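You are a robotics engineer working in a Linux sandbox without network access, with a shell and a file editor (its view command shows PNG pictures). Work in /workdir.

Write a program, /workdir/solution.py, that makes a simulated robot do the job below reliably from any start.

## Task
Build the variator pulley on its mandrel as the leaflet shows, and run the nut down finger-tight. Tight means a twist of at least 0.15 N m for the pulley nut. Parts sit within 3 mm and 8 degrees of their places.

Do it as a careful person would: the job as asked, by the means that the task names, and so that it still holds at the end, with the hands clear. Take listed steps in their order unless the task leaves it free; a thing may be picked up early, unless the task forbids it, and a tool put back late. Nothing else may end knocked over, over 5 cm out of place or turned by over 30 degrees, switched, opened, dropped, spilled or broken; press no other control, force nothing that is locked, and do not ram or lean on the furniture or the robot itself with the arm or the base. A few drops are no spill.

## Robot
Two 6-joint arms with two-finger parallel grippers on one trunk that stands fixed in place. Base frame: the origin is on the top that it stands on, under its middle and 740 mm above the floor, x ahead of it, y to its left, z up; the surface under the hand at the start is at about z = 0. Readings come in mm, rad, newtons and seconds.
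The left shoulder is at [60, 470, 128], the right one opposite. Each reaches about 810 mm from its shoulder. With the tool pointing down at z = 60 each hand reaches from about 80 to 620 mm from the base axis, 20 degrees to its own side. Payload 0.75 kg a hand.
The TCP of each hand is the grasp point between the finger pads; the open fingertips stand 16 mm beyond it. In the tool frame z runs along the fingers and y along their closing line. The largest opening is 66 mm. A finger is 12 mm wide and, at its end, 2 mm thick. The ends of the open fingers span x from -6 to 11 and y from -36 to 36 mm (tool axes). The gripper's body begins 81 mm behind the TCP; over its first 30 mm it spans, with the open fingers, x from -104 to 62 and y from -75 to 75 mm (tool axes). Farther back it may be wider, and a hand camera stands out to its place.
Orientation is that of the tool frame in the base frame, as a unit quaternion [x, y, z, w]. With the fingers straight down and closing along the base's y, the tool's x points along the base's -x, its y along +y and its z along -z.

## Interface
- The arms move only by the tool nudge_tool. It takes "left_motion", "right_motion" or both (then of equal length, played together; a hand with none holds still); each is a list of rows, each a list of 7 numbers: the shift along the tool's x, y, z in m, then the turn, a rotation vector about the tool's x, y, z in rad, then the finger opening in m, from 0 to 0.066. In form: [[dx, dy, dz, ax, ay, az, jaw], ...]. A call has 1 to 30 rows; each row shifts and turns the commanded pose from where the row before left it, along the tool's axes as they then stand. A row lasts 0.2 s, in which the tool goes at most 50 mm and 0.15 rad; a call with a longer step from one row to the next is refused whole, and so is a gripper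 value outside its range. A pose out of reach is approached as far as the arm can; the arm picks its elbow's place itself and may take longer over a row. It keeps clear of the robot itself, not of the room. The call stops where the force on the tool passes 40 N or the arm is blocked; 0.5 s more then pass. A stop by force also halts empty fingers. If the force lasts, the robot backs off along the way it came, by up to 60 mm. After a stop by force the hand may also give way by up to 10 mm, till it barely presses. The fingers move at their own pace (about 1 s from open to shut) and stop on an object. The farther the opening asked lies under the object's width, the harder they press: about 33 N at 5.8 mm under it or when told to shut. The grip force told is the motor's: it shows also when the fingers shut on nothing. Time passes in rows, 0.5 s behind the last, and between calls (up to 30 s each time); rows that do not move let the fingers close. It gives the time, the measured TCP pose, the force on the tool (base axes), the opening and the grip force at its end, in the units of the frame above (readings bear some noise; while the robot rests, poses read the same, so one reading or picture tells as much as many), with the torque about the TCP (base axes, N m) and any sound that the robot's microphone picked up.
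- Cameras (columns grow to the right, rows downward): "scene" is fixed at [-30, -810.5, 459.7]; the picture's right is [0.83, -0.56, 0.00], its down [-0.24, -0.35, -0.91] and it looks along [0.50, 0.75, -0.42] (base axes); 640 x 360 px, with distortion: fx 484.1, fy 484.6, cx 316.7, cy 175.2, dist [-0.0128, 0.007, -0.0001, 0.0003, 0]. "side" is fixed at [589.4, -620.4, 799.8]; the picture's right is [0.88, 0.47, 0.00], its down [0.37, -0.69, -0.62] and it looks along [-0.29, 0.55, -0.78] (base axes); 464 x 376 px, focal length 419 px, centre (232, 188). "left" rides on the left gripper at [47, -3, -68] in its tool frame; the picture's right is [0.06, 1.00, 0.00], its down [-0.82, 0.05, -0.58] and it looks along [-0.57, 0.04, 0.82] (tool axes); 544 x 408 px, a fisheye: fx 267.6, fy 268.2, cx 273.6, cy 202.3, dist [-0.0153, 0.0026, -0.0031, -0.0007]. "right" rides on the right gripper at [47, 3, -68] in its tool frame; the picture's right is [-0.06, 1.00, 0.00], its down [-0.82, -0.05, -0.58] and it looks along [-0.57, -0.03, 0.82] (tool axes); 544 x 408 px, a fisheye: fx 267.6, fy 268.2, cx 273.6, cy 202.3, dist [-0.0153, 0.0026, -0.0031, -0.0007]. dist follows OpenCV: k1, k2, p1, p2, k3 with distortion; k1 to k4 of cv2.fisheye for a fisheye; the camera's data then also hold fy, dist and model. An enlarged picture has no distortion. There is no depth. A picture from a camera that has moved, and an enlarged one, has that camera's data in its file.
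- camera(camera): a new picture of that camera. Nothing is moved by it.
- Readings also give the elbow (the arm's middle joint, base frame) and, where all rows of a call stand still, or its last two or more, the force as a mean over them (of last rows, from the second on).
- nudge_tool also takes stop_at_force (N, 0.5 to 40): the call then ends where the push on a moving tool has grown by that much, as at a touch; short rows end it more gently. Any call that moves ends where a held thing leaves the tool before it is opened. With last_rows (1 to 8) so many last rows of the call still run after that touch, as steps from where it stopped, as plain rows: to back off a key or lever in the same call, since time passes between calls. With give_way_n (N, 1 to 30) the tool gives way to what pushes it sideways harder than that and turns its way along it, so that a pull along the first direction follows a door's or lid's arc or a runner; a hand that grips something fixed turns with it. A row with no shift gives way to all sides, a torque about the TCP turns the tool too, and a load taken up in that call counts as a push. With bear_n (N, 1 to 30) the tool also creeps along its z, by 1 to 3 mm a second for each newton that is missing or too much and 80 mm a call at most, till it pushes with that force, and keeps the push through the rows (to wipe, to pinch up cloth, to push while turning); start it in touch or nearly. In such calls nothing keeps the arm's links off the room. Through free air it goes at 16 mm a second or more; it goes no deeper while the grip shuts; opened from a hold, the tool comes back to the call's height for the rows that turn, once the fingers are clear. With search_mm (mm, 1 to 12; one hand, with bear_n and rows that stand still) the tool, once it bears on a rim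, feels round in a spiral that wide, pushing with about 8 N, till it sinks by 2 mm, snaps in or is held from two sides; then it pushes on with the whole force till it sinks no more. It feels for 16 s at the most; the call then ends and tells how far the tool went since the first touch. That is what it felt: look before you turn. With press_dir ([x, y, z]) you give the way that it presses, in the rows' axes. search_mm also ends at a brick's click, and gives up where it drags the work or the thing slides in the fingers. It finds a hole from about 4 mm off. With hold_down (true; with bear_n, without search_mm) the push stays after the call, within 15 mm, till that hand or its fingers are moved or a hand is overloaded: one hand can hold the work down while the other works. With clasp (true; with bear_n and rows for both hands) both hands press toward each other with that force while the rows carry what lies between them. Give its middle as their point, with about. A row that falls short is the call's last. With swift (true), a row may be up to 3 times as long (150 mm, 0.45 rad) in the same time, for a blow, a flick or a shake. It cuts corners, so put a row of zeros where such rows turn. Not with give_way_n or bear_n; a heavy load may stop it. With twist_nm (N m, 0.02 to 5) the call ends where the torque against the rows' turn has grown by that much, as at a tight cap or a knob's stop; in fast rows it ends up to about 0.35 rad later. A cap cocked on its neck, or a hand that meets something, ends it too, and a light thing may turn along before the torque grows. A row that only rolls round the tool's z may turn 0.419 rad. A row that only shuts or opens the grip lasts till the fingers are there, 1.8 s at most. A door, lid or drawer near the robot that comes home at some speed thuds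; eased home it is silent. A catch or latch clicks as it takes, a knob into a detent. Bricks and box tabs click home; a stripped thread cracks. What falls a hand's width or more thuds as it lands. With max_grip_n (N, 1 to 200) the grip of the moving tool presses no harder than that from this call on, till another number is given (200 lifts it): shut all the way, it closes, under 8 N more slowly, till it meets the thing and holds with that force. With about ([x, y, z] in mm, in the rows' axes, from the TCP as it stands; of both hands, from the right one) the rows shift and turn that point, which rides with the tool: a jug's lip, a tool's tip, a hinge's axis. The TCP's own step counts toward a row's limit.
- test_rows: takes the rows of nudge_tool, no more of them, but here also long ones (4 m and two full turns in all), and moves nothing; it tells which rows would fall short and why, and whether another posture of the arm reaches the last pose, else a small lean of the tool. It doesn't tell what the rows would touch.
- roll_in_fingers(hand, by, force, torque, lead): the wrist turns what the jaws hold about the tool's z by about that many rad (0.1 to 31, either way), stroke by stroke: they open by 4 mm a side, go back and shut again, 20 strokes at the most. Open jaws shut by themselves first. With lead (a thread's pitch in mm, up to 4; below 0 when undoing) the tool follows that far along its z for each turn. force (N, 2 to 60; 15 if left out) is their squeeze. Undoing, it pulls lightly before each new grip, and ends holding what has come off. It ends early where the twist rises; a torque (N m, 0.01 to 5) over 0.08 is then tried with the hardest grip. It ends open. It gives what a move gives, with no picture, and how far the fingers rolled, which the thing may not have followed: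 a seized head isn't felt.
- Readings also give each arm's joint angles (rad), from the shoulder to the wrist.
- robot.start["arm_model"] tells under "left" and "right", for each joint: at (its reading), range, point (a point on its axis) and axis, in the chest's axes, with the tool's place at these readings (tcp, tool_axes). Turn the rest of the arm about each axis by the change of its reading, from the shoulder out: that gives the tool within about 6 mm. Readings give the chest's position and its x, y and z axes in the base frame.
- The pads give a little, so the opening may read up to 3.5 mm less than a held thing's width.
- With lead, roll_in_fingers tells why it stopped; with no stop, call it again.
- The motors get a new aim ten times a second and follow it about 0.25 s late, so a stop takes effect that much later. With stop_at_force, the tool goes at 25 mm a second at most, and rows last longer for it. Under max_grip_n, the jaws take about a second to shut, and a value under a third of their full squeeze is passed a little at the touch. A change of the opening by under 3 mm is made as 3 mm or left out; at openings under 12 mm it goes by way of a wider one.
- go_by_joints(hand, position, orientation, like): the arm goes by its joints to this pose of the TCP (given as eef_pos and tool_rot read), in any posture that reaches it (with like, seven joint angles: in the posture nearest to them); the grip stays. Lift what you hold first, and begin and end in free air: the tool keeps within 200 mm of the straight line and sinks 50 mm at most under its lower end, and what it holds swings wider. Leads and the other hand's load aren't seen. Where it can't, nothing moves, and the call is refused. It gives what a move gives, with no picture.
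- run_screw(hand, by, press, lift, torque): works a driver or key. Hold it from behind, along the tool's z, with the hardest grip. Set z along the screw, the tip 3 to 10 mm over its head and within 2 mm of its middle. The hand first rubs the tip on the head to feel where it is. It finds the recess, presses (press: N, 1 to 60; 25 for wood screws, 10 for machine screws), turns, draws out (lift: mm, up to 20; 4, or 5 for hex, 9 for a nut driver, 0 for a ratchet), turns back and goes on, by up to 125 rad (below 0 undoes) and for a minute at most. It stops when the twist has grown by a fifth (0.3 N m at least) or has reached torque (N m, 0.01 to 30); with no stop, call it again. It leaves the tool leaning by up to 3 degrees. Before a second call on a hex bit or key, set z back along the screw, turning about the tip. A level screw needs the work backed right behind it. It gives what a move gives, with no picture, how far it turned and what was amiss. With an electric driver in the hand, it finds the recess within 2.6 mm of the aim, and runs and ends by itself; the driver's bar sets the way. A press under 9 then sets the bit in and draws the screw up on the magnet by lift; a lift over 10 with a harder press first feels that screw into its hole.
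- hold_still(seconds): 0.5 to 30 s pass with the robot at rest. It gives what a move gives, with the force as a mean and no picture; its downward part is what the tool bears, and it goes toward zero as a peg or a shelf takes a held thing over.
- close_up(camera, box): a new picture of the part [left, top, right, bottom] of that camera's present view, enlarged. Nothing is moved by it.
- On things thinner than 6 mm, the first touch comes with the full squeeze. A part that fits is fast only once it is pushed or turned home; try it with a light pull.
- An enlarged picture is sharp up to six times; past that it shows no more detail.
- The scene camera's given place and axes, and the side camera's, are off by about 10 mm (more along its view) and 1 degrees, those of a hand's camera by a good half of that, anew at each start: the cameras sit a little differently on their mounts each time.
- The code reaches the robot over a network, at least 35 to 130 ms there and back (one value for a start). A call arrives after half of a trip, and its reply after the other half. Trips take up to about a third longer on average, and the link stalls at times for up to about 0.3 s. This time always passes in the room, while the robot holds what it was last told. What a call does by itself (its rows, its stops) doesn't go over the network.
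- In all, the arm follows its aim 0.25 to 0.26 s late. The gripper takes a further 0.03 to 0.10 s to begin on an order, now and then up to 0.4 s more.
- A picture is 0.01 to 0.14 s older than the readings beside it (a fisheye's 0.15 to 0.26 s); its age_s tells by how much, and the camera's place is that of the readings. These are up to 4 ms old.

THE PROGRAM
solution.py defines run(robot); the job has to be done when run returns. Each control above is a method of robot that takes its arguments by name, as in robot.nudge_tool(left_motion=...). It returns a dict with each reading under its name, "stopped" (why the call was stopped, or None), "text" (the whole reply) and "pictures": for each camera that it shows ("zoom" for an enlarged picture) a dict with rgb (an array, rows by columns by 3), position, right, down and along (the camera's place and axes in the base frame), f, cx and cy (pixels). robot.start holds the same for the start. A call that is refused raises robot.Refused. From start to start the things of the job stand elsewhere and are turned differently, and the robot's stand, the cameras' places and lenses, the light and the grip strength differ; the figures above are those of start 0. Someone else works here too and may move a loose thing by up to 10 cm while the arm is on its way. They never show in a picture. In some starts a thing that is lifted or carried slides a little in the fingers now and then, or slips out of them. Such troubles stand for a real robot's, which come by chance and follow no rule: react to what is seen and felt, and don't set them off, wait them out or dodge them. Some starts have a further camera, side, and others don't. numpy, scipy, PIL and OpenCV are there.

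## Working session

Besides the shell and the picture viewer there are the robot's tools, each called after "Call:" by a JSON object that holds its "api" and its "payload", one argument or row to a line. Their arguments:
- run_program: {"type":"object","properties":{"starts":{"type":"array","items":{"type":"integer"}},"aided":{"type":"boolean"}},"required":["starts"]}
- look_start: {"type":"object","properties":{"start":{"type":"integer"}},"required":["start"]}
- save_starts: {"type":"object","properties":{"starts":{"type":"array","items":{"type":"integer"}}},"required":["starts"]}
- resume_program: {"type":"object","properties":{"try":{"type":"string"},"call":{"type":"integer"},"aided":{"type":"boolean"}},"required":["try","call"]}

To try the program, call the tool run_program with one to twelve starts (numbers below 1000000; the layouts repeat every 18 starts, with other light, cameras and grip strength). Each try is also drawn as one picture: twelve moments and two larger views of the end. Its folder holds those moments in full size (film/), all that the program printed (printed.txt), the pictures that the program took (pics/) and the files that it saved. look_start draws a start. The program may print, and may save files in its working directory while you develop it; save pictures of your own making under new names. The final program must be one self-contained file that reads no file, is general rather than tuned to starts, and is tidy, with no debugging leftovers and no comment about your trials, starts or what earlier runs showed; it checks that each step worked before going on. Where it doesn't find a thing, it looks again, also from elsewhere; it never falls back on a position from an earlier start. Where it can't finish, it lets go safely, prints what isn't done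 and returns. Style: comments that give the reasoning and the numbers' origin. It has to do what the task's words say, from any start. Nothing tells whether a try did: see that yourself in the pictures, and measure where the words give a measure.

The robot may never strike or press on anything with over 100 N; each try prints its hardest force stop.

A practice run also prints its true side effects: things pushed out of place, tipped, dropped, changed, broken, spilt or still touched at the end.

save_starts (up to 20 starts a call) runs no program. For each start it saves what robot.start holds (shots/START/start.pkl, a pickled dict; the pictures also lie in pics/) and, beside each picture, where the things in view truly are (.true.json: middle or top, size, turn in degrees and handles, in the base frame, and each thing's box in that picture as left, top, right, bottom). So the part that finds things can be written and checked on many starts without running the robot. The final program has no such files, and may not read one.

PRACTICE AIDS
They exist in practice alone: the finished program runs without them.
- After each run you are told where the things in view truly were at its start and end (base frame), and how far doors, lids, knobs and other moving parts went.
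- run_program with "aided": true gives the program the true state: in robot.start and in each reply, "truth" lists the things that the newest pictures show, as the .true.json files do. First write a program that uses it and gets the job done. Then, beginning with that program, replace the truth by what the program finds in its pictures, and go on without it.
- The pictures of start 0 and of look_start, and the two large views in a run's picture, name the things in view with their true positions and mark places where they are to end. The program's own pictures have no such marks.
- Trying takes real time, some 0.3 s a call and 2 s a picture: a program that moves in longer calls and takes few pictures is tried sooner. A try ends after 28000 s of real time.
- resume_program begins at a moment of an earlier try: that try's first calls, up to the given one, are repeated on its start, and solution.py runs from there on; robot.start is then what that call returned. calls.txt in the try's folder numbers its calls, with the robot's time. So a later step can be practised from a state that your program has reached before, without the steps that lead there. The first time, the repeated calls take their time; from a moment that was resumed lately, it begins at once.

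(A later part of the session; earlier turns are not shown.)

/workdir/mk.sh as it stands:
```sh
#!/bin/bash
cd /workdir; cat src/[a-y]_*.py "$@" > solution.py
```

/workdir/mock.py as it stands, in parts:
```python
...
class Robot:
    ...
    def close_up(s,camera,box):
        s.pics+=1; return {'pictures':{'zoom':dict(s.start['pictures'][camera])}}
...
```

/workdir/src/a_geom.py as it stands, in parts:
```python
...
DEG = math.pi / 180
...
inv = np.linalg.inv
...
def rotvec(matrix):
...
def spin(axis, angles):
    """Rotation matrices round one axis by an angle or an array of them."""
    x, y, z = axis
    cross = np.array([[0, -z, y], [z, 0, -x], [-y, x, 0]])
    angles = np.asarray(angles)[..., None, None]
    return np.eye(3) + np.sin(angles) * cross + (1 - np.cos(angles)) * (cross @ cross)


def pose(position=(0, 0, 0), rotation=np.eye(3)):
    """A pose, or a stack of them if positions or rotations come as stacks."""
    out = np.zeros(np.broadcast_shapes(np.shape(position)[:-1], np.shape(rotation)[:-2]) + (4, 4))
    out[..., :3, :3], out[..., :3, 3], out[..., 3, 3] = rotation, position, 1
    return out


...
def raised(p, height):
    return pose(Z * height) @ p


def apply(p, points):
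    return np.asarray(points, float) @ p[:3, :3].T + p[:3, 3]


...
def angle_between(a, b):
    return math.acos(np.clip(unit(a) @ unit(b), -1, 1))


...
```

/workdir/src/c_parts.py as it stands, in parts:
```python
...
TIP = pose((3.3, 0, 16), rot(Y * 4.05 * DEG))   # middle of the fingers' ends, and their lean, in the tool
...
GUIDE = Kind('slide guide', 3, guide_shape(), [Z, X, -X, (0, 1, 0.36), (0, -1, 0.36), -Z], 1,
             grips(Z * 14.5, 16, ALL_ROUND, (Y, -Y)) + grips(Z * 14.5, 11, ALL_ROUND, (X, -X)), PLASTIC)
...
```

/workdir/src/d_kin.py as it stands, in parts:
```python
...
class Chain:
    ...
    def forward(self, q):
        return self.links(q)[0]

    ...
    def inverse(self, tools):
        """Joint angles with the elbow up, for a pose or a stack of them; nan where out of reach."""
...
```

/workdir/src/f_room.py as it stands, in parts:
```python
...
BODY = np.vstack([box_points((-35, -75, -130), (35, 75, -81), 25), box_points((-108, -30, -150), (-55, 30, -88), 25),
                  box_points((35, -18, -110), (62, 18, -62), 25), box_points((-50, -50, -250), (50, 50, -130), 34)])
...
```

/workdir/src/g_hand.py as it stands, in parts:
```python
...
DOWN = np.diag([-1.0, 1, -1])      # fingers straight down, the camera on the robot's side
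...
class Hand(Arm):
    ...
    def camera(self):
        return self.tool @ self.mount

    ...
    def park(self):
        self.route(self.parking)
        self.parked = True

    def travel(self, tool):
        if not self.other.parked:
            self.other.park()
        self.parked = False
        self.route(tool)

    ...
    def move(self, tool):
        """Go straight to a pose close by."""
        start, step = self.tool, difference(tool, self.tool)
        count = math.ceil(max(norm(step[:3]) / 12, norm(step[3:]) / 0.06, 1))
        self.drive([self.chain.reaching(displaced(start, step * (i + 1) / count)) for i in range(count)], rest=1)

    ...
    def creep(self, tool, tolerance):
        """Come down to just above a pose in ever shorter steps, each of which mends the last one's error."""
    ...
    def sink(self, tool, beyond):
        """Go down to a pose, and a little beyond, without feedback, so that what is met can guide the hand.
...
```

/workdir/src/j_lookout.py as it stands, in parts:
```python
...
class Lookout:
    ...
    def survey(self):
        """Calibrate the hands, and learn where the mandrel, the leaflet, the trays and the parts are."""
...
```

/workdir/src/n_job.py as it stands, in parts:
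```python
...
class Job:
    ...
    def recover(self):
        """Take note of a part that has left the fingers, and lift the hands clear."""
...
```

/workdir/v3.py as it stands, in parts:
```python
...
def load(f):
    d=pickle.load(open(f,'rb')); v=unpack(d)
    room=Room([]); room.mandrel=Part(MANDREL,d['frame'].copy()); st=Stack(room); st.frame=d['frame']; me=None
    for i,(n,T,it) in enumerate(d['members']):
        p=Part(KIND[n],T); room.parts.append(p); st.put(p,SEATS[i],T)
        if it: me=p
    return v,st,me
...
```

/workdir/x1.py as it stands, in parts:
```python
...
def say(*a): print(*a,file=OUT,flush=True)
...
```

```bash
cd /workdir && grep -o '"name": "slide guide"[^}]*' shots/7/pics/000_side.true.json | cut -c1-300; python -c "
import json;d=json.load(open('shots/7/pics/000_side.true.json'));print([x for x in (d if isinstance(d,list) else d['things']) if 'guide' in str(x)])" | cut -c1-1200; cat > x5.py <<'E'


def run(robot):
    job=Job(robot); h=job.hands[1]; c=h.chain
    job.lookout.survey()
    say('offsets',c.offsets/DEG,[(p.kind.name,p.middle) for p in job.room.parts if p.kind is GUIDE])
    def test(T):
        q=c.inverse(T); r=inv(h.command)@c.forward(q-c.offsets)
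        try: t=robot.test_rows(right_motion=[np.r_[r[:3,3]/1000,rotvec(r),.03].tolist()])['text']
        except robot.Refused as e: t='REF '+str(e)
        return q-c.offsets,t.replace('\n',' ')[:150]
    def tool(p,az,lean,roll=0): return pose(p,spin(Z,az*DEG)@spin(Y,-lean*DEG)@DOWN@spin(Z,roll*DEG))@pose(-TIP[:3,3])
    # clearance probe over bare table
    for lean,roll in ((60,0),(66,0),(72,0),(66,25),(66,-25)):
        T=tool((20,-200,90),167,lean,roll); h.opening=26
        say('probe',lean,roll,c.inverse(T),T[:3,0],T[:3,2])
        try:
            h.travel(T)
            goal=raised(T,-90+4); h.creep(raised(goal,45),1.5)
            left=h.sink(goal,0)
            say('TOUCH',lean,roll,'tip z',apply(h.tool,TIP[:3,3])[2],'lean',angle_between(h.tool[:3,2],-Z)/DEG,'body low',apply(h.tool,BODY)[:,2].min())
            if lean==66 and roll==0:
                robot.camera(camera='side'); robot.close_up(camera='side',box=[150,150,464,376])
            h.move(raised(h.tool,60))
        except Setback as e: say('SB',e); job.recover()
    h.travel(tool((10,-100,70),167,66))
    for az in (175,167,160,153,146):
        for lean in (64,68,72):
            say(az,lean,*test(tool((-43,-60,18),az,lean)))
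    h.park()
E
./mk.sh x1.py x5.py
```

```text
"name": "slide guide", "centre": [106.0, 79.0, 10.0], "size": [11.0, 16.0, 20.0], "yaw": 28.0, "tilt": 0, "foot_top_z": [0.0, 20.0], "box": [198, 239, 208, 251]
"name": "slide guide", "centre": [346.0, -212.0, 10.0], "size": [11.0, 16.0, 20.0], "yaw": 96.0, "tilt": 0, "foot_top_z": [0.0, 20.0], "box": [392, 247, 402, 260]
"name": "slide guide", "centre": [-45.0, -60.0, 10.0], "size": [11.0, 16.0, 20.0], "yaw": 108.0, "tilt": 0, "foot_top_z": [0.0, 20.0], "box": [190, 326, 201, 341]
[{'name': 'slide guide', 'centre': [106.0, 79.0, 10.0], 'size': [11.0, 16.0, 20.0], 'yaw': 28.0, 'tilt': 0, 'foot_top_z': [0.0, 20.0], 'box': [198, 239, 208, 251]}, {'name': 'slide guide', 'centre': [346.0, -212.0, 10.0], 'size': [11.0, 16.0, 20.0], 'yaw': 96.0, 'tilt': 0, 'foot_top_z': [0.0, 20.0], 'box': [392, 247, 402, 260]}, {'name': 'slide guide', 'centre': [-45.0, -60.0, 10.0], 'size': [11.0, 16.0, 20.0], 'yaw': 108.0, 'tilt': 0, 'foot_top_z': [0.0, 20.0], 'box': [190, 326, 201, 341]}]
```

Call:
{"api": "run_program", "payload": {
  "starts": [7]
}}

```text
start 7: the program ran to its end; ended at 341 s after 172 calls; force stops 0; side effects: none; picture: runs/031_start7/film.png
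truly, at the start (base frame, mm): steel bush middle [332.0, 207.0, 17.0], turned -57.0 degrees; sliding pulley face middle [208.0, 309.0, 19.0], turned 175.0 degrees; ramp plate middle [377.0, 472.0, 5.0], turned 92.0 degrees; roller weight middle [141.0, -70.0, 17.0], turned -90.0 degrees; roller weight middle [141.0, -115.0, 17.0], turned -90.0 degrees; roller weight middle [141.0, -160.0, 17.0], turned -90.0 degrees; roller weight middle [179.0, -70.0, 17.0], turned -90.0 degrees; roller weight middle [179.0, -115.0, 17.0], turned -90.0 degrees; roller weight middle [179.0, -160.0, 17.0], turned -90.0 degrees; slide guide middle [106.0, 79.0, 10.0], turned 28.0 degrees; slide guide middle [346.0, -212.0, 10.0], turned 96.0 degrees; slide guide middle [-45.0, -60.0, 10.0], turned 108.0 degrees; thick washer middle [267.0, -194.0, 18.0], turned -90.0 degrees; pulley nut middle [327.0, -40.0, 7.0], turned -60.0 degrees; leaflet middle [471.0, 30.0, 133.0], turned -89.0 degrees
truly, at the end (base frame, mm): steel bush middle [332.0, 207.0, 17.0], turned -57.0 degrees; sliding pulley face middle [208.0, 309.0, 19.0], turned 175.0 degrees; ramp plate middle [377.0, 472.0, 5.0], turned 92.0 degrees; roller weight middle [141.0, -70.0, 17.0], turned -90.0 degrees; roller weight middle [141.0, -115.0, 17.0], turned -90.0 degrees; roller weight middle [141.0, -160.0, 17.0], turned -90.0 degrees; roller weight middle [179.0, -70.0, 17.0], turned -90.0 degrees; roller weight middle [179.0, -115.0, 17.0], turned -90.0 degrees; roller weight middle [179.0, -160.0, 17.0], turned -90.0 degrees; slide guide middle [106.0, 79.0, 10.0], turned 28.0 degrees; slide guide middle [346.0, -212.0, 10.0], turned 96.0 degrees; slide guide middle [-45.0, -60.0, 10.0], turned 108.0 degrees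; thick washer middle [267.0, -194.0, 18.0], turned -90.0 degrees; pulley nut middle [327.0, -40.0, 7.0], turned -60.0 degrees
```

```bash
cd /workdir && ./mk.sh x1.py && cat runs/031_start7/out.txt | cut -c1-220 | head -120; ls runs/031_start7/pics | head -50; wc -l src/*.py
```

```text
rough [(0.33, array([226.,  48.])), (0.52, array([226., 104.]))]
sight right 0.84 [10.23 -2.76  5.07  1.97 -0.2   2.02]
sight right 0.84 [ 1.08 -1.95 -0.52 -0.26 -0.29 -0.01]
sight right 0.85 [ 0.87 -0.46  0.15  0.01  0.04 -0.01]
sight right 0.84 [-0.03  0.19 -0.08 -0.04  0.04  0.13]
sight right 0.84 [-0.11  0.43  0.26  0.33 -0.11 -0.13]
sight left 0.81 [-20.68 -11.43   3.23  -3.42   4.2    0.83]
sight left 0.83 [-1.33 -0.04  0.58  0.08 -0.05 -0.08]
sight left 0.83 [-0.6   0.23 -0.3   0.08 -0.06 -0.02]
sight left 0.83 [-0.14  0.08  0.03 -0.03  0.04 -0.06]
sight left 0.83 [-1.47  1.14 -0.87  0.26  0.52 -0.2 ]
tray 0.71 (0.7588800363596278, 326.22195305090145) (0.4300650860054509, 27.269033006943943) [  23.01 -220.99   -0.8 ] -0.5191890213500265
    [k001]
examine [206. 312.   8.] 118 [('sliding face', 0.8, 416), ('sliding face', 0.8, 415), ('ramp plate', 0.38, -14)]
examine [370. 466.   0.] 82 [('ramp plate', 0.79, 296), ('ramp plate', 0.55, 111)]
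examine [ 138. -158.    8.] 18 [('roller', 0.79, 114), ('roller', 0.77, 108), ('roller', 0.44, 12)]
examine [ 178. -158.    8.] 18 [('roller', 0.78, 117), ('roller', 0.78, 117), ('roller', 0.33, -23)]
examine [ 138. -114.    8.] 20 [('roller', 0.78, 111), ('roller', 0.78, 111), ('roller', 0.44, 13)]
examine [ 178. -112.    8.] 20 [('roller', 0.81, 120), ('roller', 0.81, 120), ('roller', 0.38, -7)]
examine [ 266. -194.   16.] 34 [('washer', 0.81, 146), ('washer', 0.81, 145), ('washer', 0.81, 145)]
examine [138. -66.   8.] 22 [('roller', 0.81, 132), ('roller', 0.81, 132), ('roller', 0.33, -21)]
examine [178. -66.   8.] 22 [('roller', 0.81, 131), ('roller', 0.45, 16), ('roller', 0.33, -21)]
examine [332. 206.   0.] 22 [('steel bush', 0.82, 181), ('nut', 0.52, 37), ('slide guide', 0.46, 19)]
examine [ 344. -212.    0.] 18 [('slide guide', 0.71, 92), ('slide guide', 0.71, 92), ('slide guide', 0.62, 74)]
examine [104.  78.   0.] 20 [('slide guide', 0.72, 97), ('slide guide', 0.72, 97), ('slide guide', 0.63, 78)]
examine [324. -44.   0.] 28 [('nut', 0.78, 156), ('nut', 0.78, 155), ('slide guide', 0.53, 41)]
examine [248. -30.   8.] 22 [('slide guide', 0.51, 38), ('slide guide', 0.42, 6), ('slide guide', 0.41, 4)]
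examine [248. -30.   8.] 22 [('slide guide', 0.49, 29), ('slide guide', 0.48, 27), ('slide guide', 0.48, 26)]
examine [264.  152.    9.6] 48 [('slide guide', 0.36, -9), ('slide guide', 0.28, -26), ('slide guide', 0.28, -42)]
examine [ 282. -230.    8.] 12 [('slide guide', 0.52, 42), ('slide guide', 0.49, 36), ('slide guide', 0.49, 25)]
examine [ 282. -230.    8.] 12 [('slide guide', 0.65, 82), ('slide guide', 0.57, 57), ('slide guide', 0.58, 54)]
offsets [ 0.44  0.37 -0.32 -1.04  1.33  2.75] [('slide guide', array([ 342.48, -212.15,    9.81])), ('slide guide', array([101.68,  78.8 ,  10.45])), ('slide guide', array([ 280.98, -233.15,   13.6 ]))]
probe 60 0 [ 1.02  0.03  2.38  0.99  1.38 -2.45] [ 0.49 -0.11 -0.87] [-0.84  0.19 -0.5 ]
   creep 43.1 3.56
   creep 20.4 0.12
   creep 8.2 1.77
   creep 2.4 0.31
   sink 42.4 [ 0.59  1.25 42.18] [1.6, 1.7, 4.0]
   sink 37.4 [ 0.25  1.59 36.95] [1.6, 1.0, 2.8]
   sink 32.4 [-0.38  0.64 31.94] [0.8, 1.3, 3.7]
   sink 27.4 [-0.74 -0.13 26.04] [2.4, 0.7, 3.3]
   sink 22.4 [-0.92  0.01 22.02] [1.9, 0.2, 3.9]
   sink 17.4 [-0.64  0.19 17.08] [-0.3, -0.7, 2.6]
   sink 12.4 [-0.76 -0.84 11.59] [0.5, -0.6, 3.7]
   sink 7.4 [-0.77 -0.79  6.81] [0.4, -0.5, 3.7]
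   sink 2.4 [-0.96 -0.68  1.53] [0.5, -2.5, 3.9]
   sink 0.0 [-0.79 -0.54  1.6 ] [-1.4, -3.8, 11.4]
TOUCH 60 0 tip z 5.629550145088253 lean 60.142630874076964 body low -6.523865421852097
probe 66 0 [ 0.98  0.1   2.39  1.04  1.44 -2.54] [ 0.4  -0.09 -0.91] [-0.89  0.21 -0.41]
   creep 39.2 1.13
   creep 18.8 1.05
   creep 8.3 1.80
   creep 2.5 1.12
   sink 42.5 [-0.29  0.23 42.45] [1.4, 1.0, 3.8]
   sink 37.5 [-0.74 -0.71 38.2 ] [0.3, 0.9, 3.0]
   sink 32.5 [-0.57 -0.87 32.72] [0.8, 0.7, 3.6]
   sink 27.5 [-0.76 -0.96 28.19] [0.8, 1.4, 3.3]
   sink 22.5 [-0.96 -1.06 23.12] [0.0, -0.4, 2.8]
   sink 17.5 [-0.33 -1.44 17.38] [1.1, 0.7, 3.4]
   sink 12.5 [ 0.51  0.06 12.22] [-1.7, -4.1, 4.1]
   sink 7.5 [0.6  0.8  9.42] [-2.7, -6.5, 12.6]
TOUCH 66 0 tip z 13.457811119174933 lean 66.17096685655429 body low -8.865542666061884
probe 72 0 [ 0.95  0.18  2.39  1.08  1.51 -2.62] [ 0.3  -0.07 -0.95] [-0.93  0.21 -0.31]
   creep 39.4 0.25
   creep 19.0 0.51
   creep 9.2 1.03
   creep 3.1 0.24
   sink 43.1 [ 0.59  0.7  44.  ] [-2.6, -5.4, 2.6]
   sink 38.1 [ 0.59  1.08 38.64] [-2.3, -3.1, 4.0]
   sink 33.1 [ 1.14  0.32 33.8 ] [-3.0, -4.0, 3.8]
   sink 28.1 [ 0.89  0.09 28.11] [-3.0, -3.3, 3.6]
   sink 23.1 [ 1.7   1.19 22.77] [-2.8, -5.1, 3.1]
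   sink 18.1 [ 1.57  0.83 20.99] [-4.0, -6.6, 18.5]
TOUCH 72 0 tip z 25.000274747927072 lean 72.02202277801496 body low -6.838124286904524
probe 66 25 [ 0.98  0.11  2.38  1.04  1.44 -2.1 ] [ 0.26 -0.49 -0.83] [-0.89  0.21 -0.41]
   creep 42.7 0.34
   creep 18.7 1.68
   creep 7.5 0.76
   creep 2.3 0.38
   sink 42.3 [-0.41  0.93 42.7 ] [2.4, 0.3, 3.5]
   sink 37.3 [-0.69  0.91 36.45] [0.7, 0.3, 2.8]
   sink 32.3 [-0.55  1.09 32.26] [0.5, -0.2, 3.4]
   sink 27.3 [-0.88  0.45 27.35] [1.1, 1.3, 3.8]
   sink 22.3 [-0.9   0.02 22.52] [1.3, -0.8, 7.5]
   sink 17.3 [-2.31 -0.22 20.03] [-0.5, -3.2, 16.1]
TOUCH 66 25 tip z 24.03916917605344 lean 66.38267288889789 body low -0.8297623287002551
probe 66 -25 [ 0.98  0.1   2.39  1.04  1.44 -2.98] [ 0.45  0.33 -0.83] [-0.89  0.21 -0.41]
SB there is no clear way
175 64 [ 1.34  0.57  1.89  1.19  1.28 -2.48] right hand would fall short: row 1 (row 1: the arm would meet the robot's body; short by 39.0 mm and 0.07 rad; no clear posture reaches the last pose 
175 68 [ 1.33  0.6   1.88  1.24  1.33 -2.52] right hand would fall short: row 1 (row 1: the arm would meet the robot's body; short by 39.0 mm and 0.07 rad; no clear posture reaches the last pose 
175 72 [ 1.31  0.64  1.87  1.27  1.39 -2.56] right hand would fall short: row 1 (row 1: the arm would meet the robot's body; short by 39.0 mm and 0.07 rad; no clear posture reaches the last pose 
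167 64 [ 1.34  0.51  2.    1.31  1.18 -2.51] right hand would fall short: row 1 (row 1: the arm would meet the robot's body; short by 34.0 mm and 0.017 rad; no clear posture reaches the last pose
167 68 [ 1.32  0.55  2.    1.35  1.24 -2.57] right hand would fall short: row 1 (row 1: the arm would meet the robot's body; short by 35.0 mm and 0.017 rad; no clear posture reaches the last pose
167 72 [ 1.31  0.59  1.99  1.39  1.3  -2.61] right hand would fall short: row 1 (row 1: the arm would meet the robot's body; short by 35.0 mm and 0.035 rad; no clear posture reaches the last pose
160 64 [ 1.34  0.47  2.1   1.43  1.1  -2.55] right hand would fall short: row 1 (row 1: the arm would meet the robot's body; short by 29.0 mm and 0.052 rad; no clear posture reaches the last pose
160 68 [ 1.32  0.51  2.1   1.48  1.16 -2.61] right hand would fall short: row 1 (row 1: the arm would meet the robot's body; short by 29.0 mm and 0.052 rad; no clear posture reaches the last pose
160 72 [ 1.31  0.55  2.1   1.52  1.23 -2.67] right hand would fall short: row 1 (row 1: the arm would meet the robot's body; short by 29.0 mm and 0.052 rad; no clear posture reaches the last pose
153 64 [ 1.35  0.43  2.19  1.57  1.03 -2.6 ] right hand would fall short: row 1 (row 1: the arm would meet the robot's body; short by 25.0 mm and 0.087 rad; no clear posture reaches the last pose
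153 68 [ 1.34  0.47  2.19  1.62  1.1  -2.67] right hand would fall short: row 1 (row 1: the arm would meet the robot's body; short by 24.0 mm and 0.07 rad; no clear posture reaches the last pose 
153 72 [ 1.32  0.51  2.19  1.66  1.17 -2.73] right hand would fall short: row 1 (row 1: the arm would meet the robot's body; short by 24.0 mm and 0.07 rad; no clear posture reaches the last pose 
146 64 [ 1.38  0.39  2.28  1.73  0.96 -2.66] right hand would fall short: row 1 (row 1: the arm would meet the robot's body; short by 20.0 mm and 0.087 rad; no clear posture reaches the last pose
146 68 [ 1.36  0.43  2.28  1.78  1.04 -2.73] right hand would fall short: row 1 (row 1: the arm would meet the robot's body; short by 19.0 mm and 0.087 rad; no clear posture reaches the last pose
146 72 [ 1.34  0.47  2.29  1.82  1.12 -2.8 ] right hand would fall short: row 1 (row 1: the arm would meet the robot's body; short by 18.0 mm and 0.087 rad; no clear posture reaches the last pose
000_left.json
000_left.png
000_right.json
000_right.png
000_scene.json
000_scene.png
000_side.json
000_side.png
006_zoom.json
006_zoom.png
008_zoom.json
008_zoom.png
012_zoom.json
012_zoom.png
014_zoom.json
014_zoom.png
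017_left.json
017_left.png
019_left.json
019_left.png
021_left.json
021_left.png
024_left.json
024_left.png
028_right.json
028_right.png
030_right.json
030_right.png
032_right.json
032_right.png
035_right.json
035_right.png
038_zoom.json
038_zoom.png
041_zoom.json
041_zoom.png
045_zoom.json
045_zoom.png
047_zoom.json
047_zoom.png
052_zoom.json
052_zoom.png
056_zoom.json
056_zoom.png
059_zoom.json
059_zoom.png
063_zoom.json
063_zoom.png
067_zoom.json
067_zoom.png
   216 src/a_geom.py
   232 src/b_view.py
   270 src/c_parts.py
    88 src/d_kin.py
    89 src/e_arm.py
   122 src/f_room.py
   258 src/g_hand.py
    63 src/h_calibrate.py
   125 src/i_chart.py
   186 src/j_lookout.py
   142 src/k_stack.py
   128 src/l_plan.py
    98 src/m_nut.py
   313 src/n_job.py
  2330 total
```

```bash
cd /workdir && cat src/a_geom.py src/b_view.py
```

```text
import collections
import contextlib
import functools
import itertools
import math

import cv2
import numpy as np
from scipy import ndimage
from scipy.optimize import least_squares
from scipy.spatial.transform import Rotation

DEG = math.pi / 180
X, Y, Z = np.eye(3)
inv = np.linalg.inv


# --------------------------------------------------------------------------
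# Poses are 4x4 matrices; lengths are in mm.
# --------------------------------------------------------------------------

def rot(vector):
    return cv2.Rodrigues(np.asarray(vector, float))[0]


def rotvec(matrix):
    m = matrix
    sine = np.array([m[2, 1] - m[1, 2], m[0, 2] - m[2, 0], m[1, 0] - m[0, 1]]) / 2
    cosine, size = (m[0, 0] + m[1, 1] + m[2, 2] - 1) / 2, math.sqrt(sine @ sine)
    if cosine < -0.99:
        return Rotation.from_matrix(m[:3, :3]).as_rotvec()
    return sine * (math.atan2(size, cosine) / size if size > 1e-12 else 1.0)


def spin(axis, angles):
    """Rotation matrices round one axis by an angle or an array of them."""
    x, y, z = axis
    cross = np.array([[0, -z, y], [z, 0, -x], [-y, x, 0]])
    angles = np.asarray(angles)[..., None, None]
    return np.eye(3) + np.sin(angles) * cross + (1 - np.cos(angles)) * (cross @ cross)


def pose(position=(0, 0, 0), rotation=np.eye(3)):
    """A pose, or a stack of them if positions or rotations come as stacks."""
    out = np.zeros(np.broadcast_shapes(np.shape(position)[:-1], np.shape(rotation)[:-2]) + (4, 4))
    out[..., :3, :3], out[..., :3, 3], out[..., 3, 3] = rotation, position, 1
    return out


def turned(vector, about=(0, 0, 0)):
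    """The pose that turns by a rotation vector round a point."""
    rotation = rot(vector)
    return pose(about - rotation @ about, rotation)


def upright(position, yaw=0.0):
    return pose(position, spin(Z, yaw))


def raised(p, height):
    return pose(Z * height) @ p


def apply(p, points):
    return np.asarray(points, float) @ p[:3, :3].T + p[:3, 3]


def unit(v):
    v = np.asarray(v, float)
    return v / (np.linalg.norm(v, axis=-1, keepdims=True) + 1e-12)


def norm(v):
    return float(np.linalg.norm(v))


def wrap(angle, period=2 * math.pi):
    return (angle + period / 2) % period - period / 2


def heading(v):
    return math.atan2(v[1], v[0])


def polar(radius, angle, z=0.0):
    return np.array([radius * math.cos(angle), radius * math.sin(angle), z])


def angle_between(a, b):
    return math.acos(np.clip(unit(a) @ unit(b), -1, 1))


def swing(a, b):
    """Rotation vector of the shortest turn from direction a to direction b."""
    return unit(np.cross(a, b)) * angle_between(a, b)


def difference(a, b):
    """Shift and turn, in the outer axes, that lead from pose b to pose a."""
    return np.r_[a[:3, 3] - b[:3, 3], rotvec(a[:3, :3] @ b[:3, :3].T)]


def displaced(p, step):
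    return pose(p[:3, 3] + step[:3], rot(step[3:]) @ p[:3, :3])


# --------------------------------------------------------------------------
# Shapes: triangles that hide things, and edges that show in a picture.
# --------------------------------------------------------------------------

NOTHING = np.zeros((0, 3, 3))


class Shape:
    def __init__(self):
        self.triangles = NOTHING
        self.points = np.zeros((0, 3))
        self.tangents = np.zeros((0, 3))
        self.cylinders = []

    def line(self, a, b, step=1.0):
        a, b = np.asarray(a, float), np.asarray(b, float)
        count = max(1, round(norm(b - a) / step))
        share = (np.arange(count)[:, None] + 0.5) / count
        return self._edge(a + share * (b - a), np.tile(unit(b - a), (count, 1)))

    def outline(self, corners, step=1.0):
        for a, b in zip(corners, np.roll(corners, -1, axis=0)):
            self.line(a, b, step)
        return self

    def circle(self, radius, z, step=1.0, start=0.0, end=2 * math.pi):
        count = max(3, round((end - start) * radius / step))
        a = start + (end - start) * (np.arange(count) + 0.5) / count
        return self._edge(np.c_[radius * np.cos(a), radius * np.sin(a), np.full(count, z)],
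                          np.c_[-np.sin(a), np.cos(a), np.zeros(count)])

    def flanks(self, radius, low, high, step=1.0):
        """The two outline edges of a cylinder round z; they depend on the view."""
        self.cylinders.append((radius, np.arange(low + step / 2, high, step)))
        return self

    def lathe(self, profile, sides=24):
        """Surface of revolution round z through the (radius, z) points."""
        a = np.arange(sides) * 2 * math.pi / sides
        rings = [np.c_[r * np.cos(a), r * np.sin(a), np.full(sides, z)] for r, z in profile]
        for lower, upper in zip(rings, rings[1:]):
            self._band(lower, upper)
        return self

    def block(self, lower, upper):
        """Solid between two convex polygons with matching corners."""
        lower, upper = np.asarray(lower, float), np.asarray(upper, float)
        self._band(lower, upper)
        for cap in (lower, upper):
            self._faces([cap[[0, i, i + 1]] for i in range(1, len(cap) - 1)])
        return self

    def box(self, low, high):
        (x0, y0, z0), (x1, y1, z1) = low, high
        return self.block(rectangle(x0, x1, y0, y1, z0), rectangle(x0, x1, y0, y1, z1))

    def add(self, other, placement, edges=True):
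        self._faces(apply(placement, other.triangles))
        if not edges:
            return self
        if placement[2, 2] > 0.999 and norm(placement[:2, 3]) < 0.5:
            self.cylinders += [(radius, heights + placement[2, 3]) for radius, heights in other.cylinders]
        return self._edge(apply(placement, other.points), other.tangents @ placement[:3, :3].T)

    def samples(self, eye):
        """Edge points and their directions for an eye given in the shape's own frame."""
        points, tangents = [self.points], [self.tangents]
        reach = math.hypot(eye[0], eye[1])
        for radius, heights in self.cylinders:
            if reach > 1.5 * radius:
                for side in (-1, 1):
                    foot = polar(radius, heading(eye) + side * math.acos(radius / reach))
                    points.append(foot + heights[:, None] * Z)
                    tangents.append(np.tile(Z, (len(heights), 1)))
        return np.vstack(points), np.vstack(tangents)

    def _edge(self, points, tangents):
        self.points = np.vstack([self.points, points])
        self.tangents = np.vstack([self.tangents, tangents])
        return self

    def _faces(self, triangles):
        self.triangles = np.concatenate([self.triangles, np.reshape(triangles, (-1, 3, 3))])

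    def _band(self, lower, upper):
        lower_next, upper_next = np.roll(lower, -1, axis=0), np.roll(upper, -1, axis=0)
        self._faces(np.stack([lower, lower_next, upper_next], axis=1))
        self._faces(np.stack([lower, upper_next, upper], axis=1))


def rectangle(x0, x1, y0, y1, z):
    return np.array([[x0, y0, z], [x1, y0, z], [x1, y1, z], [x0, y1, z]], float)


def hexagon(radius, z):
    return np.array([polar(radius, i * 60 * DEG, z) for i in range(6)])


def first_hit(eye, rays, triangles):
    """Distance along each unit ray to the nearest triangle (inf where there is none)."""
    if not len(triangles) or not len(rays):
        return np.full(len(rays), np.inf)
    a, b, c = np.moveaxis(triangles - eye, 1, 0)
    walls = [np.cross(a, b), np.cross(b, c), np.cross(c, a)]
    volume = np.einsum('ij,ij->i', a, walls[1])
    u, v, w = (np.float32(rays) @ np.float32(wall.T * np.sign(volume)) for wall in walls)
    ray, face = np.nonzero((u > 0) & (v > 0) & (w > 0))
    out = np.full(len(rays), np.inf)
    np.minimum.at(out, ray, np.abs(volume[face]) / (u[ray, face] + v[ray, face] + w[ray, face]))
    return out


# --------------------------------------------------------------------------
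# Pictures, and fitting a shape's edges to them.
# --------------------------------------------------------------------------

EDGE_FLOOR = 0.16   # colour step (root of 8-bit values, over 2 px) that stands out of the grain


class Lens:
    """Projection of one picture, in the camera's own frame."""

    def __init__(self, picture):
        self.focal = np.array([picture['f'], picture.get('fy', picture['f'])], float)
        self.centre = np.array([picture['cx'], picture['cy']], float) - 0.5
        self.model, self.dist = picture.get('model'), picture.get('dist')
        self.size = np.array(picture['rgb'].shape[1::-1])

    def _radius(self, angle):
        """Distance from the picture's centre, in focal lengths, of a ray so far off the axis."""
        if self.model == 'fisheye':
            return angle * np.polyval([*self.dist[::-1], 1], angle ** 2)
        r = np.tan(np.minimum(angle, 1.5))
        return r * np.polyval([self.dist[1], self.dist[0], 1], r ** 2) if self.model else r

    def pixels(self, points):
        side = np.linalg.norm(points[..., :2], axis=-1, keepdims=True) + 1e-9
        radius = self._radius(np.arctan2(side, points[..., 2:]))
        return points[..., :2] / side * radius * self.focal + self.centre

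    def rays(self, pixels):
        flat = (pixels - self.centre) / self.focal
        angles = np.linspace(0, 1.4, 1400)
        angle = np.interp(np.linalg.norm(flat, axis=-1, keepdims=True), self._radius(angles), angles)
        return np.concatenate([unit(flat) * np.sin(angle), np.cos(angle)], axis=-1)

    def shows(self, pixels, margin=2):
        inside = np.all((pixels >= margin) & (pixels <= self.size - 1 - margin), axis=-1)
        if self.model == 'fisheye':  # the image circle ends 1.07 focal lengths out
            inside &= np.linalg.norm((pixels - self.centre) / self.focal, axis=-1) < 1.03
        return inside


def stated_pose(picture):
    u, _, vt = np.linalg.svd(np.column_stack([picture[k] for k in ('right', 'down', 'along')]))
    return pose(picture['position'], u @ vt)


def lookup(image, pixels):
    """Bilinear values of an image at an (n, m, 2) array of pixel places."""
    return cv2.remap(image, np.float32(pixels), None, cv2.INTER_LINEAR, borderMode=cv2.BORDER_REPLICATE)


class View:
    """A picture with its lens, the camera's pose, and the tints in which that camera shows the table."""

    def __init__(self, picture, camera, table):
        self.lens, self.camera, self.table, self.rgb = Lens(picture), camera, table, picture['rgb']
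        # The square root evens out contrast between lit and shaded places.
        self.tone = cv2.GaussianBlur(np.sqrt(np.float32(self.rgb) + 4), (0, 0), 0.8)
        self.blockers, self.maps = NOTHING, {}

    @property
    def eye(self):
        return self.camera[:3, 3]

    def pixels(self, points):
        return self.lens.pixels(apply(inv(self.camera), points))

    def rays(self, pixels):
        return self.lens.rays(np.asarray(pixels, float)) @ self.camera[:3, :3].T

    def on_level(self, pixels, z):
        rays = self.rays(pixels)
        return self.eye + rays * (z - self.eye[2]) / np.minimum(rays[..., 2:], -1e-3)

    def scale(self, point):
        """Pixels per mm at a point, across the line of sight."""
        across = unit(np.cross(point - self.eye, self.camera[:3, 1]))
        return norm(self.pixels(point + across) - self.pixels(point))

    def sees(self, points, triangles, slack=0.7):
        """Which points lie in the picture with nothing in front of them."""
        seen = self.lens.shows(self.pixels(points))
        offsets = points[seen] - self.eye
        hit = first_hit(self.eye, unit(offsets), np.concatenate([triangles, self.blockers]))
        seen[seen] = hit > np.linalg.norm(offsets, axis=1) - slack
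        return seen

    def tints(self, pixels):
        """How pale (short of green), how warm and how bright places are. Against the table, the light's cast drops out."""
        red, green, blue = np.moveaxis(np.log(lookup(self.tone, pixels) ** 2 + 2), -1, 0)
        return np.stack([(red + blue) / 2 - green, red - blue, green], axis=-1) - self.table

    def coloured(self, kind, placement, hiding=NOTHING):
        """The share of a part's visible surface that has the colour it should."""
        corners = self.pixels(apply(placement, kind.corners))
        grid = np.stack(np.meshgrid(*np.linspace(corners.min(axis=0), corners.max(axis=0), 24).T), axis=-1)
        rays = self.rays(grid.reshape(-1, 2))
        own = first_hit(self.eye, rays, apply(placement, kind.shape.triangles))
        seen = (own < first_hit(self.eye, rays, np.concatenate([hiding, self.blockers]))) & self.lens.shows(grid).ravel()
        # In the hand's shadow, brightness counts against the rest of the picture.
        shade = min(np.median(np.log(self.tone[::8, ::8, 1] ** 2 + 2)) - self.table[2], 0)
        tints = self.tints(grid).reshape(-1, 3)[seen] - Z * shade
        return np.sum(np.all((tints > kind.colour[0]) & (tints < kind.colour[1]), axis=1)) / max(len(tints), 30)

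    def edge_samples(self, shape, placement, hiding=NOTHING, most=1500):
        """The shape's visible edge points and their directions."""
        points, tangents = shape.samples(apply(inv(placement), self.eye))
        chosen = slice(None, None, math.ceil(len(points) / most))
        points, tangents = apply(placement, points[chosen]), tangents[chosen] @ placement[:3, :3].T
        seen = self.sees(points, np.concatenate([apply(placement, shape.triangles), hiding]))
        seen &= np.abs(np.sum(unit(points - self.eye) * tangents, axis=1)) < 0.985
        return points[seen], tangents[seen]

    def edge_normals(self, points, tangents):
        """Pixel places of edge points, and the unit normals of the edges there."""
        pixels = self.pixels(points)
        along = unit(self.pixels(points + 0.1 * tangents) - pixels)
        return pixels, np.stack([-along[..., 1], along[..., 0]], axis=-1)

    def find_edges(self, pixels, normals, reach, keep=3):
        """Offsets along each normal of the strongest colour steps, and their strengths."""
        step = max(0.5, reach / 24)
        count = math.ceil(reach / step) + 3
        offsets = np.arange(-count, count + 1) * step
        along = np.c_[normals[:, 1], -normals[:, 0]][:, None]
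        line = pixels[:, None] + normals[:, None] * offsets[:, None]
        profile = sum(lookup(self.tone, line + along * shift) for shift in (-3, -1.5, 0, 1.5, 3)) / 5
        lag = max(1, round(1 / step))
        slope = np.linalg.norm(profile[:, 2 * lag:] - profile[:, :-2 * lag], axis=2)
        before, here, after = slope[:, :-2], slope[:, 1:-1], slope[:, 2:]
        peaks = np.where((here > before) & (here >= after) & (here > EDGE_FLOOR), here, 0)
        place = offsets[lag + 1:-lag - 1] + step * 0.5 * (after - before) / np.maximum(2 * here - before - after, 1e-6)
        best = np.argsort(-peaks, axis=1)[:, :keep]
        return np.take_along_axis(place, best, 1), np.take_along_axis(peaks, best, 1)

    def edge_maps(self, shrink):
        """For each of eight directions, how clear an edge lies near each place of the shrunk picture."""
        if shrink not in self.maps:
            small = cv2.resize(self.tone, None, fx=1 / shrink, fy=1 / shrink, interpolation=cv2.INTER_AREA)
            gx, gy = (cv2.Sobel(small, -1, a, 1 - a) / 4 for a in (1, 0))
            maps = []
            for angle in np.arange(8) * math.pi / 8:
                c, s = math.cos(angle), math.sin(angle)
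                clear = np.linalg.norm(c * gx + s * gy, axis=2) - 1.5 * np.linalg.norm(s * gx - c * gy, axis=2)
                clear = cv2.dilate(np.maximum(clear - EDGE_FLOOR, 0), np.ones((3, 3)))
                maps.append(clear / (clear + 4 * EDGE_FLOOR))
            self.maps[shrink] = np.array(maps)
        return self.maps[shrink]

    def slide(self, shape, placement, reach, hiding=NOTHING, shrink=2):
        """Shift a shape across the view, by up to reach mm, to where its edges agree best."""
        points, tangents = self.edge_samples(shape, placement, hiding, most=240)
        if len(points) < 12:
            return 0.0, placement
        pixels, normals = self.edge_normals(points, tangents)
        middle = points.mean(axis=0)
        r = math.ceil(reach * self.scale(middle) / shrink)
        maps = np.pad(self.edge_maps(shrink), ((0, 0), (r, r + 1), (r, r + 1)))
        kinds = np.round(np.arctan2(normals[:, 1], normals[:, 0]) * 8 / math.pi).astype(int) % 8
        score = sum(maps[kind, v:v + 2 * r + 1, u:u + 2 * r + 1]
                    for kind, (u, v) in zip(kinds, np.int32((pixels + 0.5) / shrink)))
        score = cv2.GaussianBlur(score / len(points), (0, 0), 0.8)
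        shift = shrink * (np.array(np.unravel_index(score.argmax(), score.shape))[::-1] - r)
        moved = self.eye + self.rays(self.pixels(middle) + shift) * norm(middle - self.eye)
        return float(score.max()), pose(moved - middle) @ placement


def edge_weights(misfit, strength, spread):
    """How much each candidate edge counts, given how far it lies from the model's edge."""
    like = np.minimum(strength / (4 * EDGE_FLOOR), 1) * np.exp(-0.5 * (misfit / spread) ** 2)
    return like / (like.sum(axis=1, keepdims=True) + 0.15)


Fit = collections.namedtuple('Fit', 'pose match support')
# A shape in a picture, the triangles that hide it, and its pose on the body that is being fitted.
Sight = collections.namedtuple('Sight', 'view shape hiding offset', defaults=(NOTHING, np.eye(4)))


def fit_edges(sights, start, spread, frame=None, expected=None, reaches=(8, 5, 3, 2)):
    """Move a pose till the shape's edges lie on the pictures' edges.

    spread: how far the pose may be from the expected one, in mm along and degrees round
    the axes of frame (by default the base's axes through the shape's origin).
    match is the share of the visible edges that were found. support weighs the edges found
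    against those missed, so that of two poses that both match, the one that explains more wins.
    """
    expected = start if expected is None else expected
    frame = pose(start[:3, 3]) if frame is None else frame
    prior = np.diag(1 / (np.array(spread) * [1, 1, 1, DEG, DEG, DEG]) ** 2)
    current = start
    for reach in reaches:
        found = []
        for view, shape, hiding, offset in sights:
            points, tangents = view.edge_samples(shape, current @ offset, hiding)
            if len(points) >= 12:
                pixels, normals = view.edge_normals(points, tangents)
                across = unit(np.cross(tangents, points - view.eye))
                gain = np.sum((view.pixels(points + 0.1 * across) - pixels) * normals, axis=1) / 0.1
                slope = across * gain[:, None] @ frame[:3, :3]
                # Neighbouring samples share their errors: the shape is good to about 0.06 mm, an edge
                # to half a pixel, and a picture is worth some forty independent samples.
                trust = min(1, 40 / len(points)) / (0.5 ** 2 + (0.06 * gain) ** 2)
                found.append((np.c_[slope, np.cross(apply(inv(frame), points), slope)], trust,
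                              *view.find_edges(pixels, normals, reach)))
        if not found:
            return Fit(start, 0.0, 0.0)
        jacobian, trust, offsets, strengths = (np.concatenate(column) for column in zip(*found))
        so_far = difference(inv(frame) @ current @ inv(expected) @ frame, np.eye(4))
        step = np.zeros(6)
        for share in (2, 2, 3, 3, 4, 4):
            weights = edge_weights(offsets - (jacobian @ step)[:, None], strengths, max(reach / share, 0.8))
            information = jacobian.T @ (jacobian * (trust * weights.sum(axis=1))[:, None])
            step = np.linalg.solve(information + prior,
                                   jacobian.T @ (trust * np.sum(weights * offsets, axis=1)) - prior @ so_far)
        current = frame @ pose(step[:3], rot(step[3:])) @ inv(frame) @ current
    found = weights.sum(axis=1)
    return Fit(current, float(found.mean()), float(np.sum(found - 0.4)))


def best_fits(view, kind, guesses, spread, reach, hiding=NOTHING, keep=3, frame=None):
    """Fits from the most promising of several guesses, each up to reach mm off; the best comes first."""
    # Shrunk to a radius of some 35 px, a shape may be 5 degrees or a twentieth of its size off.
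    shrink = int(np.clip(round(kind.radius * view.scale(apply(guesses[0], kind.middle)) / 35), 2, 6))
    slid = [view.slide(kind.shape, guess, reach, hiding, shrink) + (guess,) for guess in guesses]
    fits = []
    for _, start, guess in sorted(slid, key=lambda s: -s[0])[:keep]:
        fits.append(fit_edges([Sight(view, kind.shape, hiding)], start, spread,
                              pose(apply(start, kind.middle)) if frame is None else frame, guess,
                              reaches=(4 * shrink, 3 * shrink, 2 * shrink, 4, 3, 2)))
    return sorted(fits, key=lambda fit: -fit.support)
```

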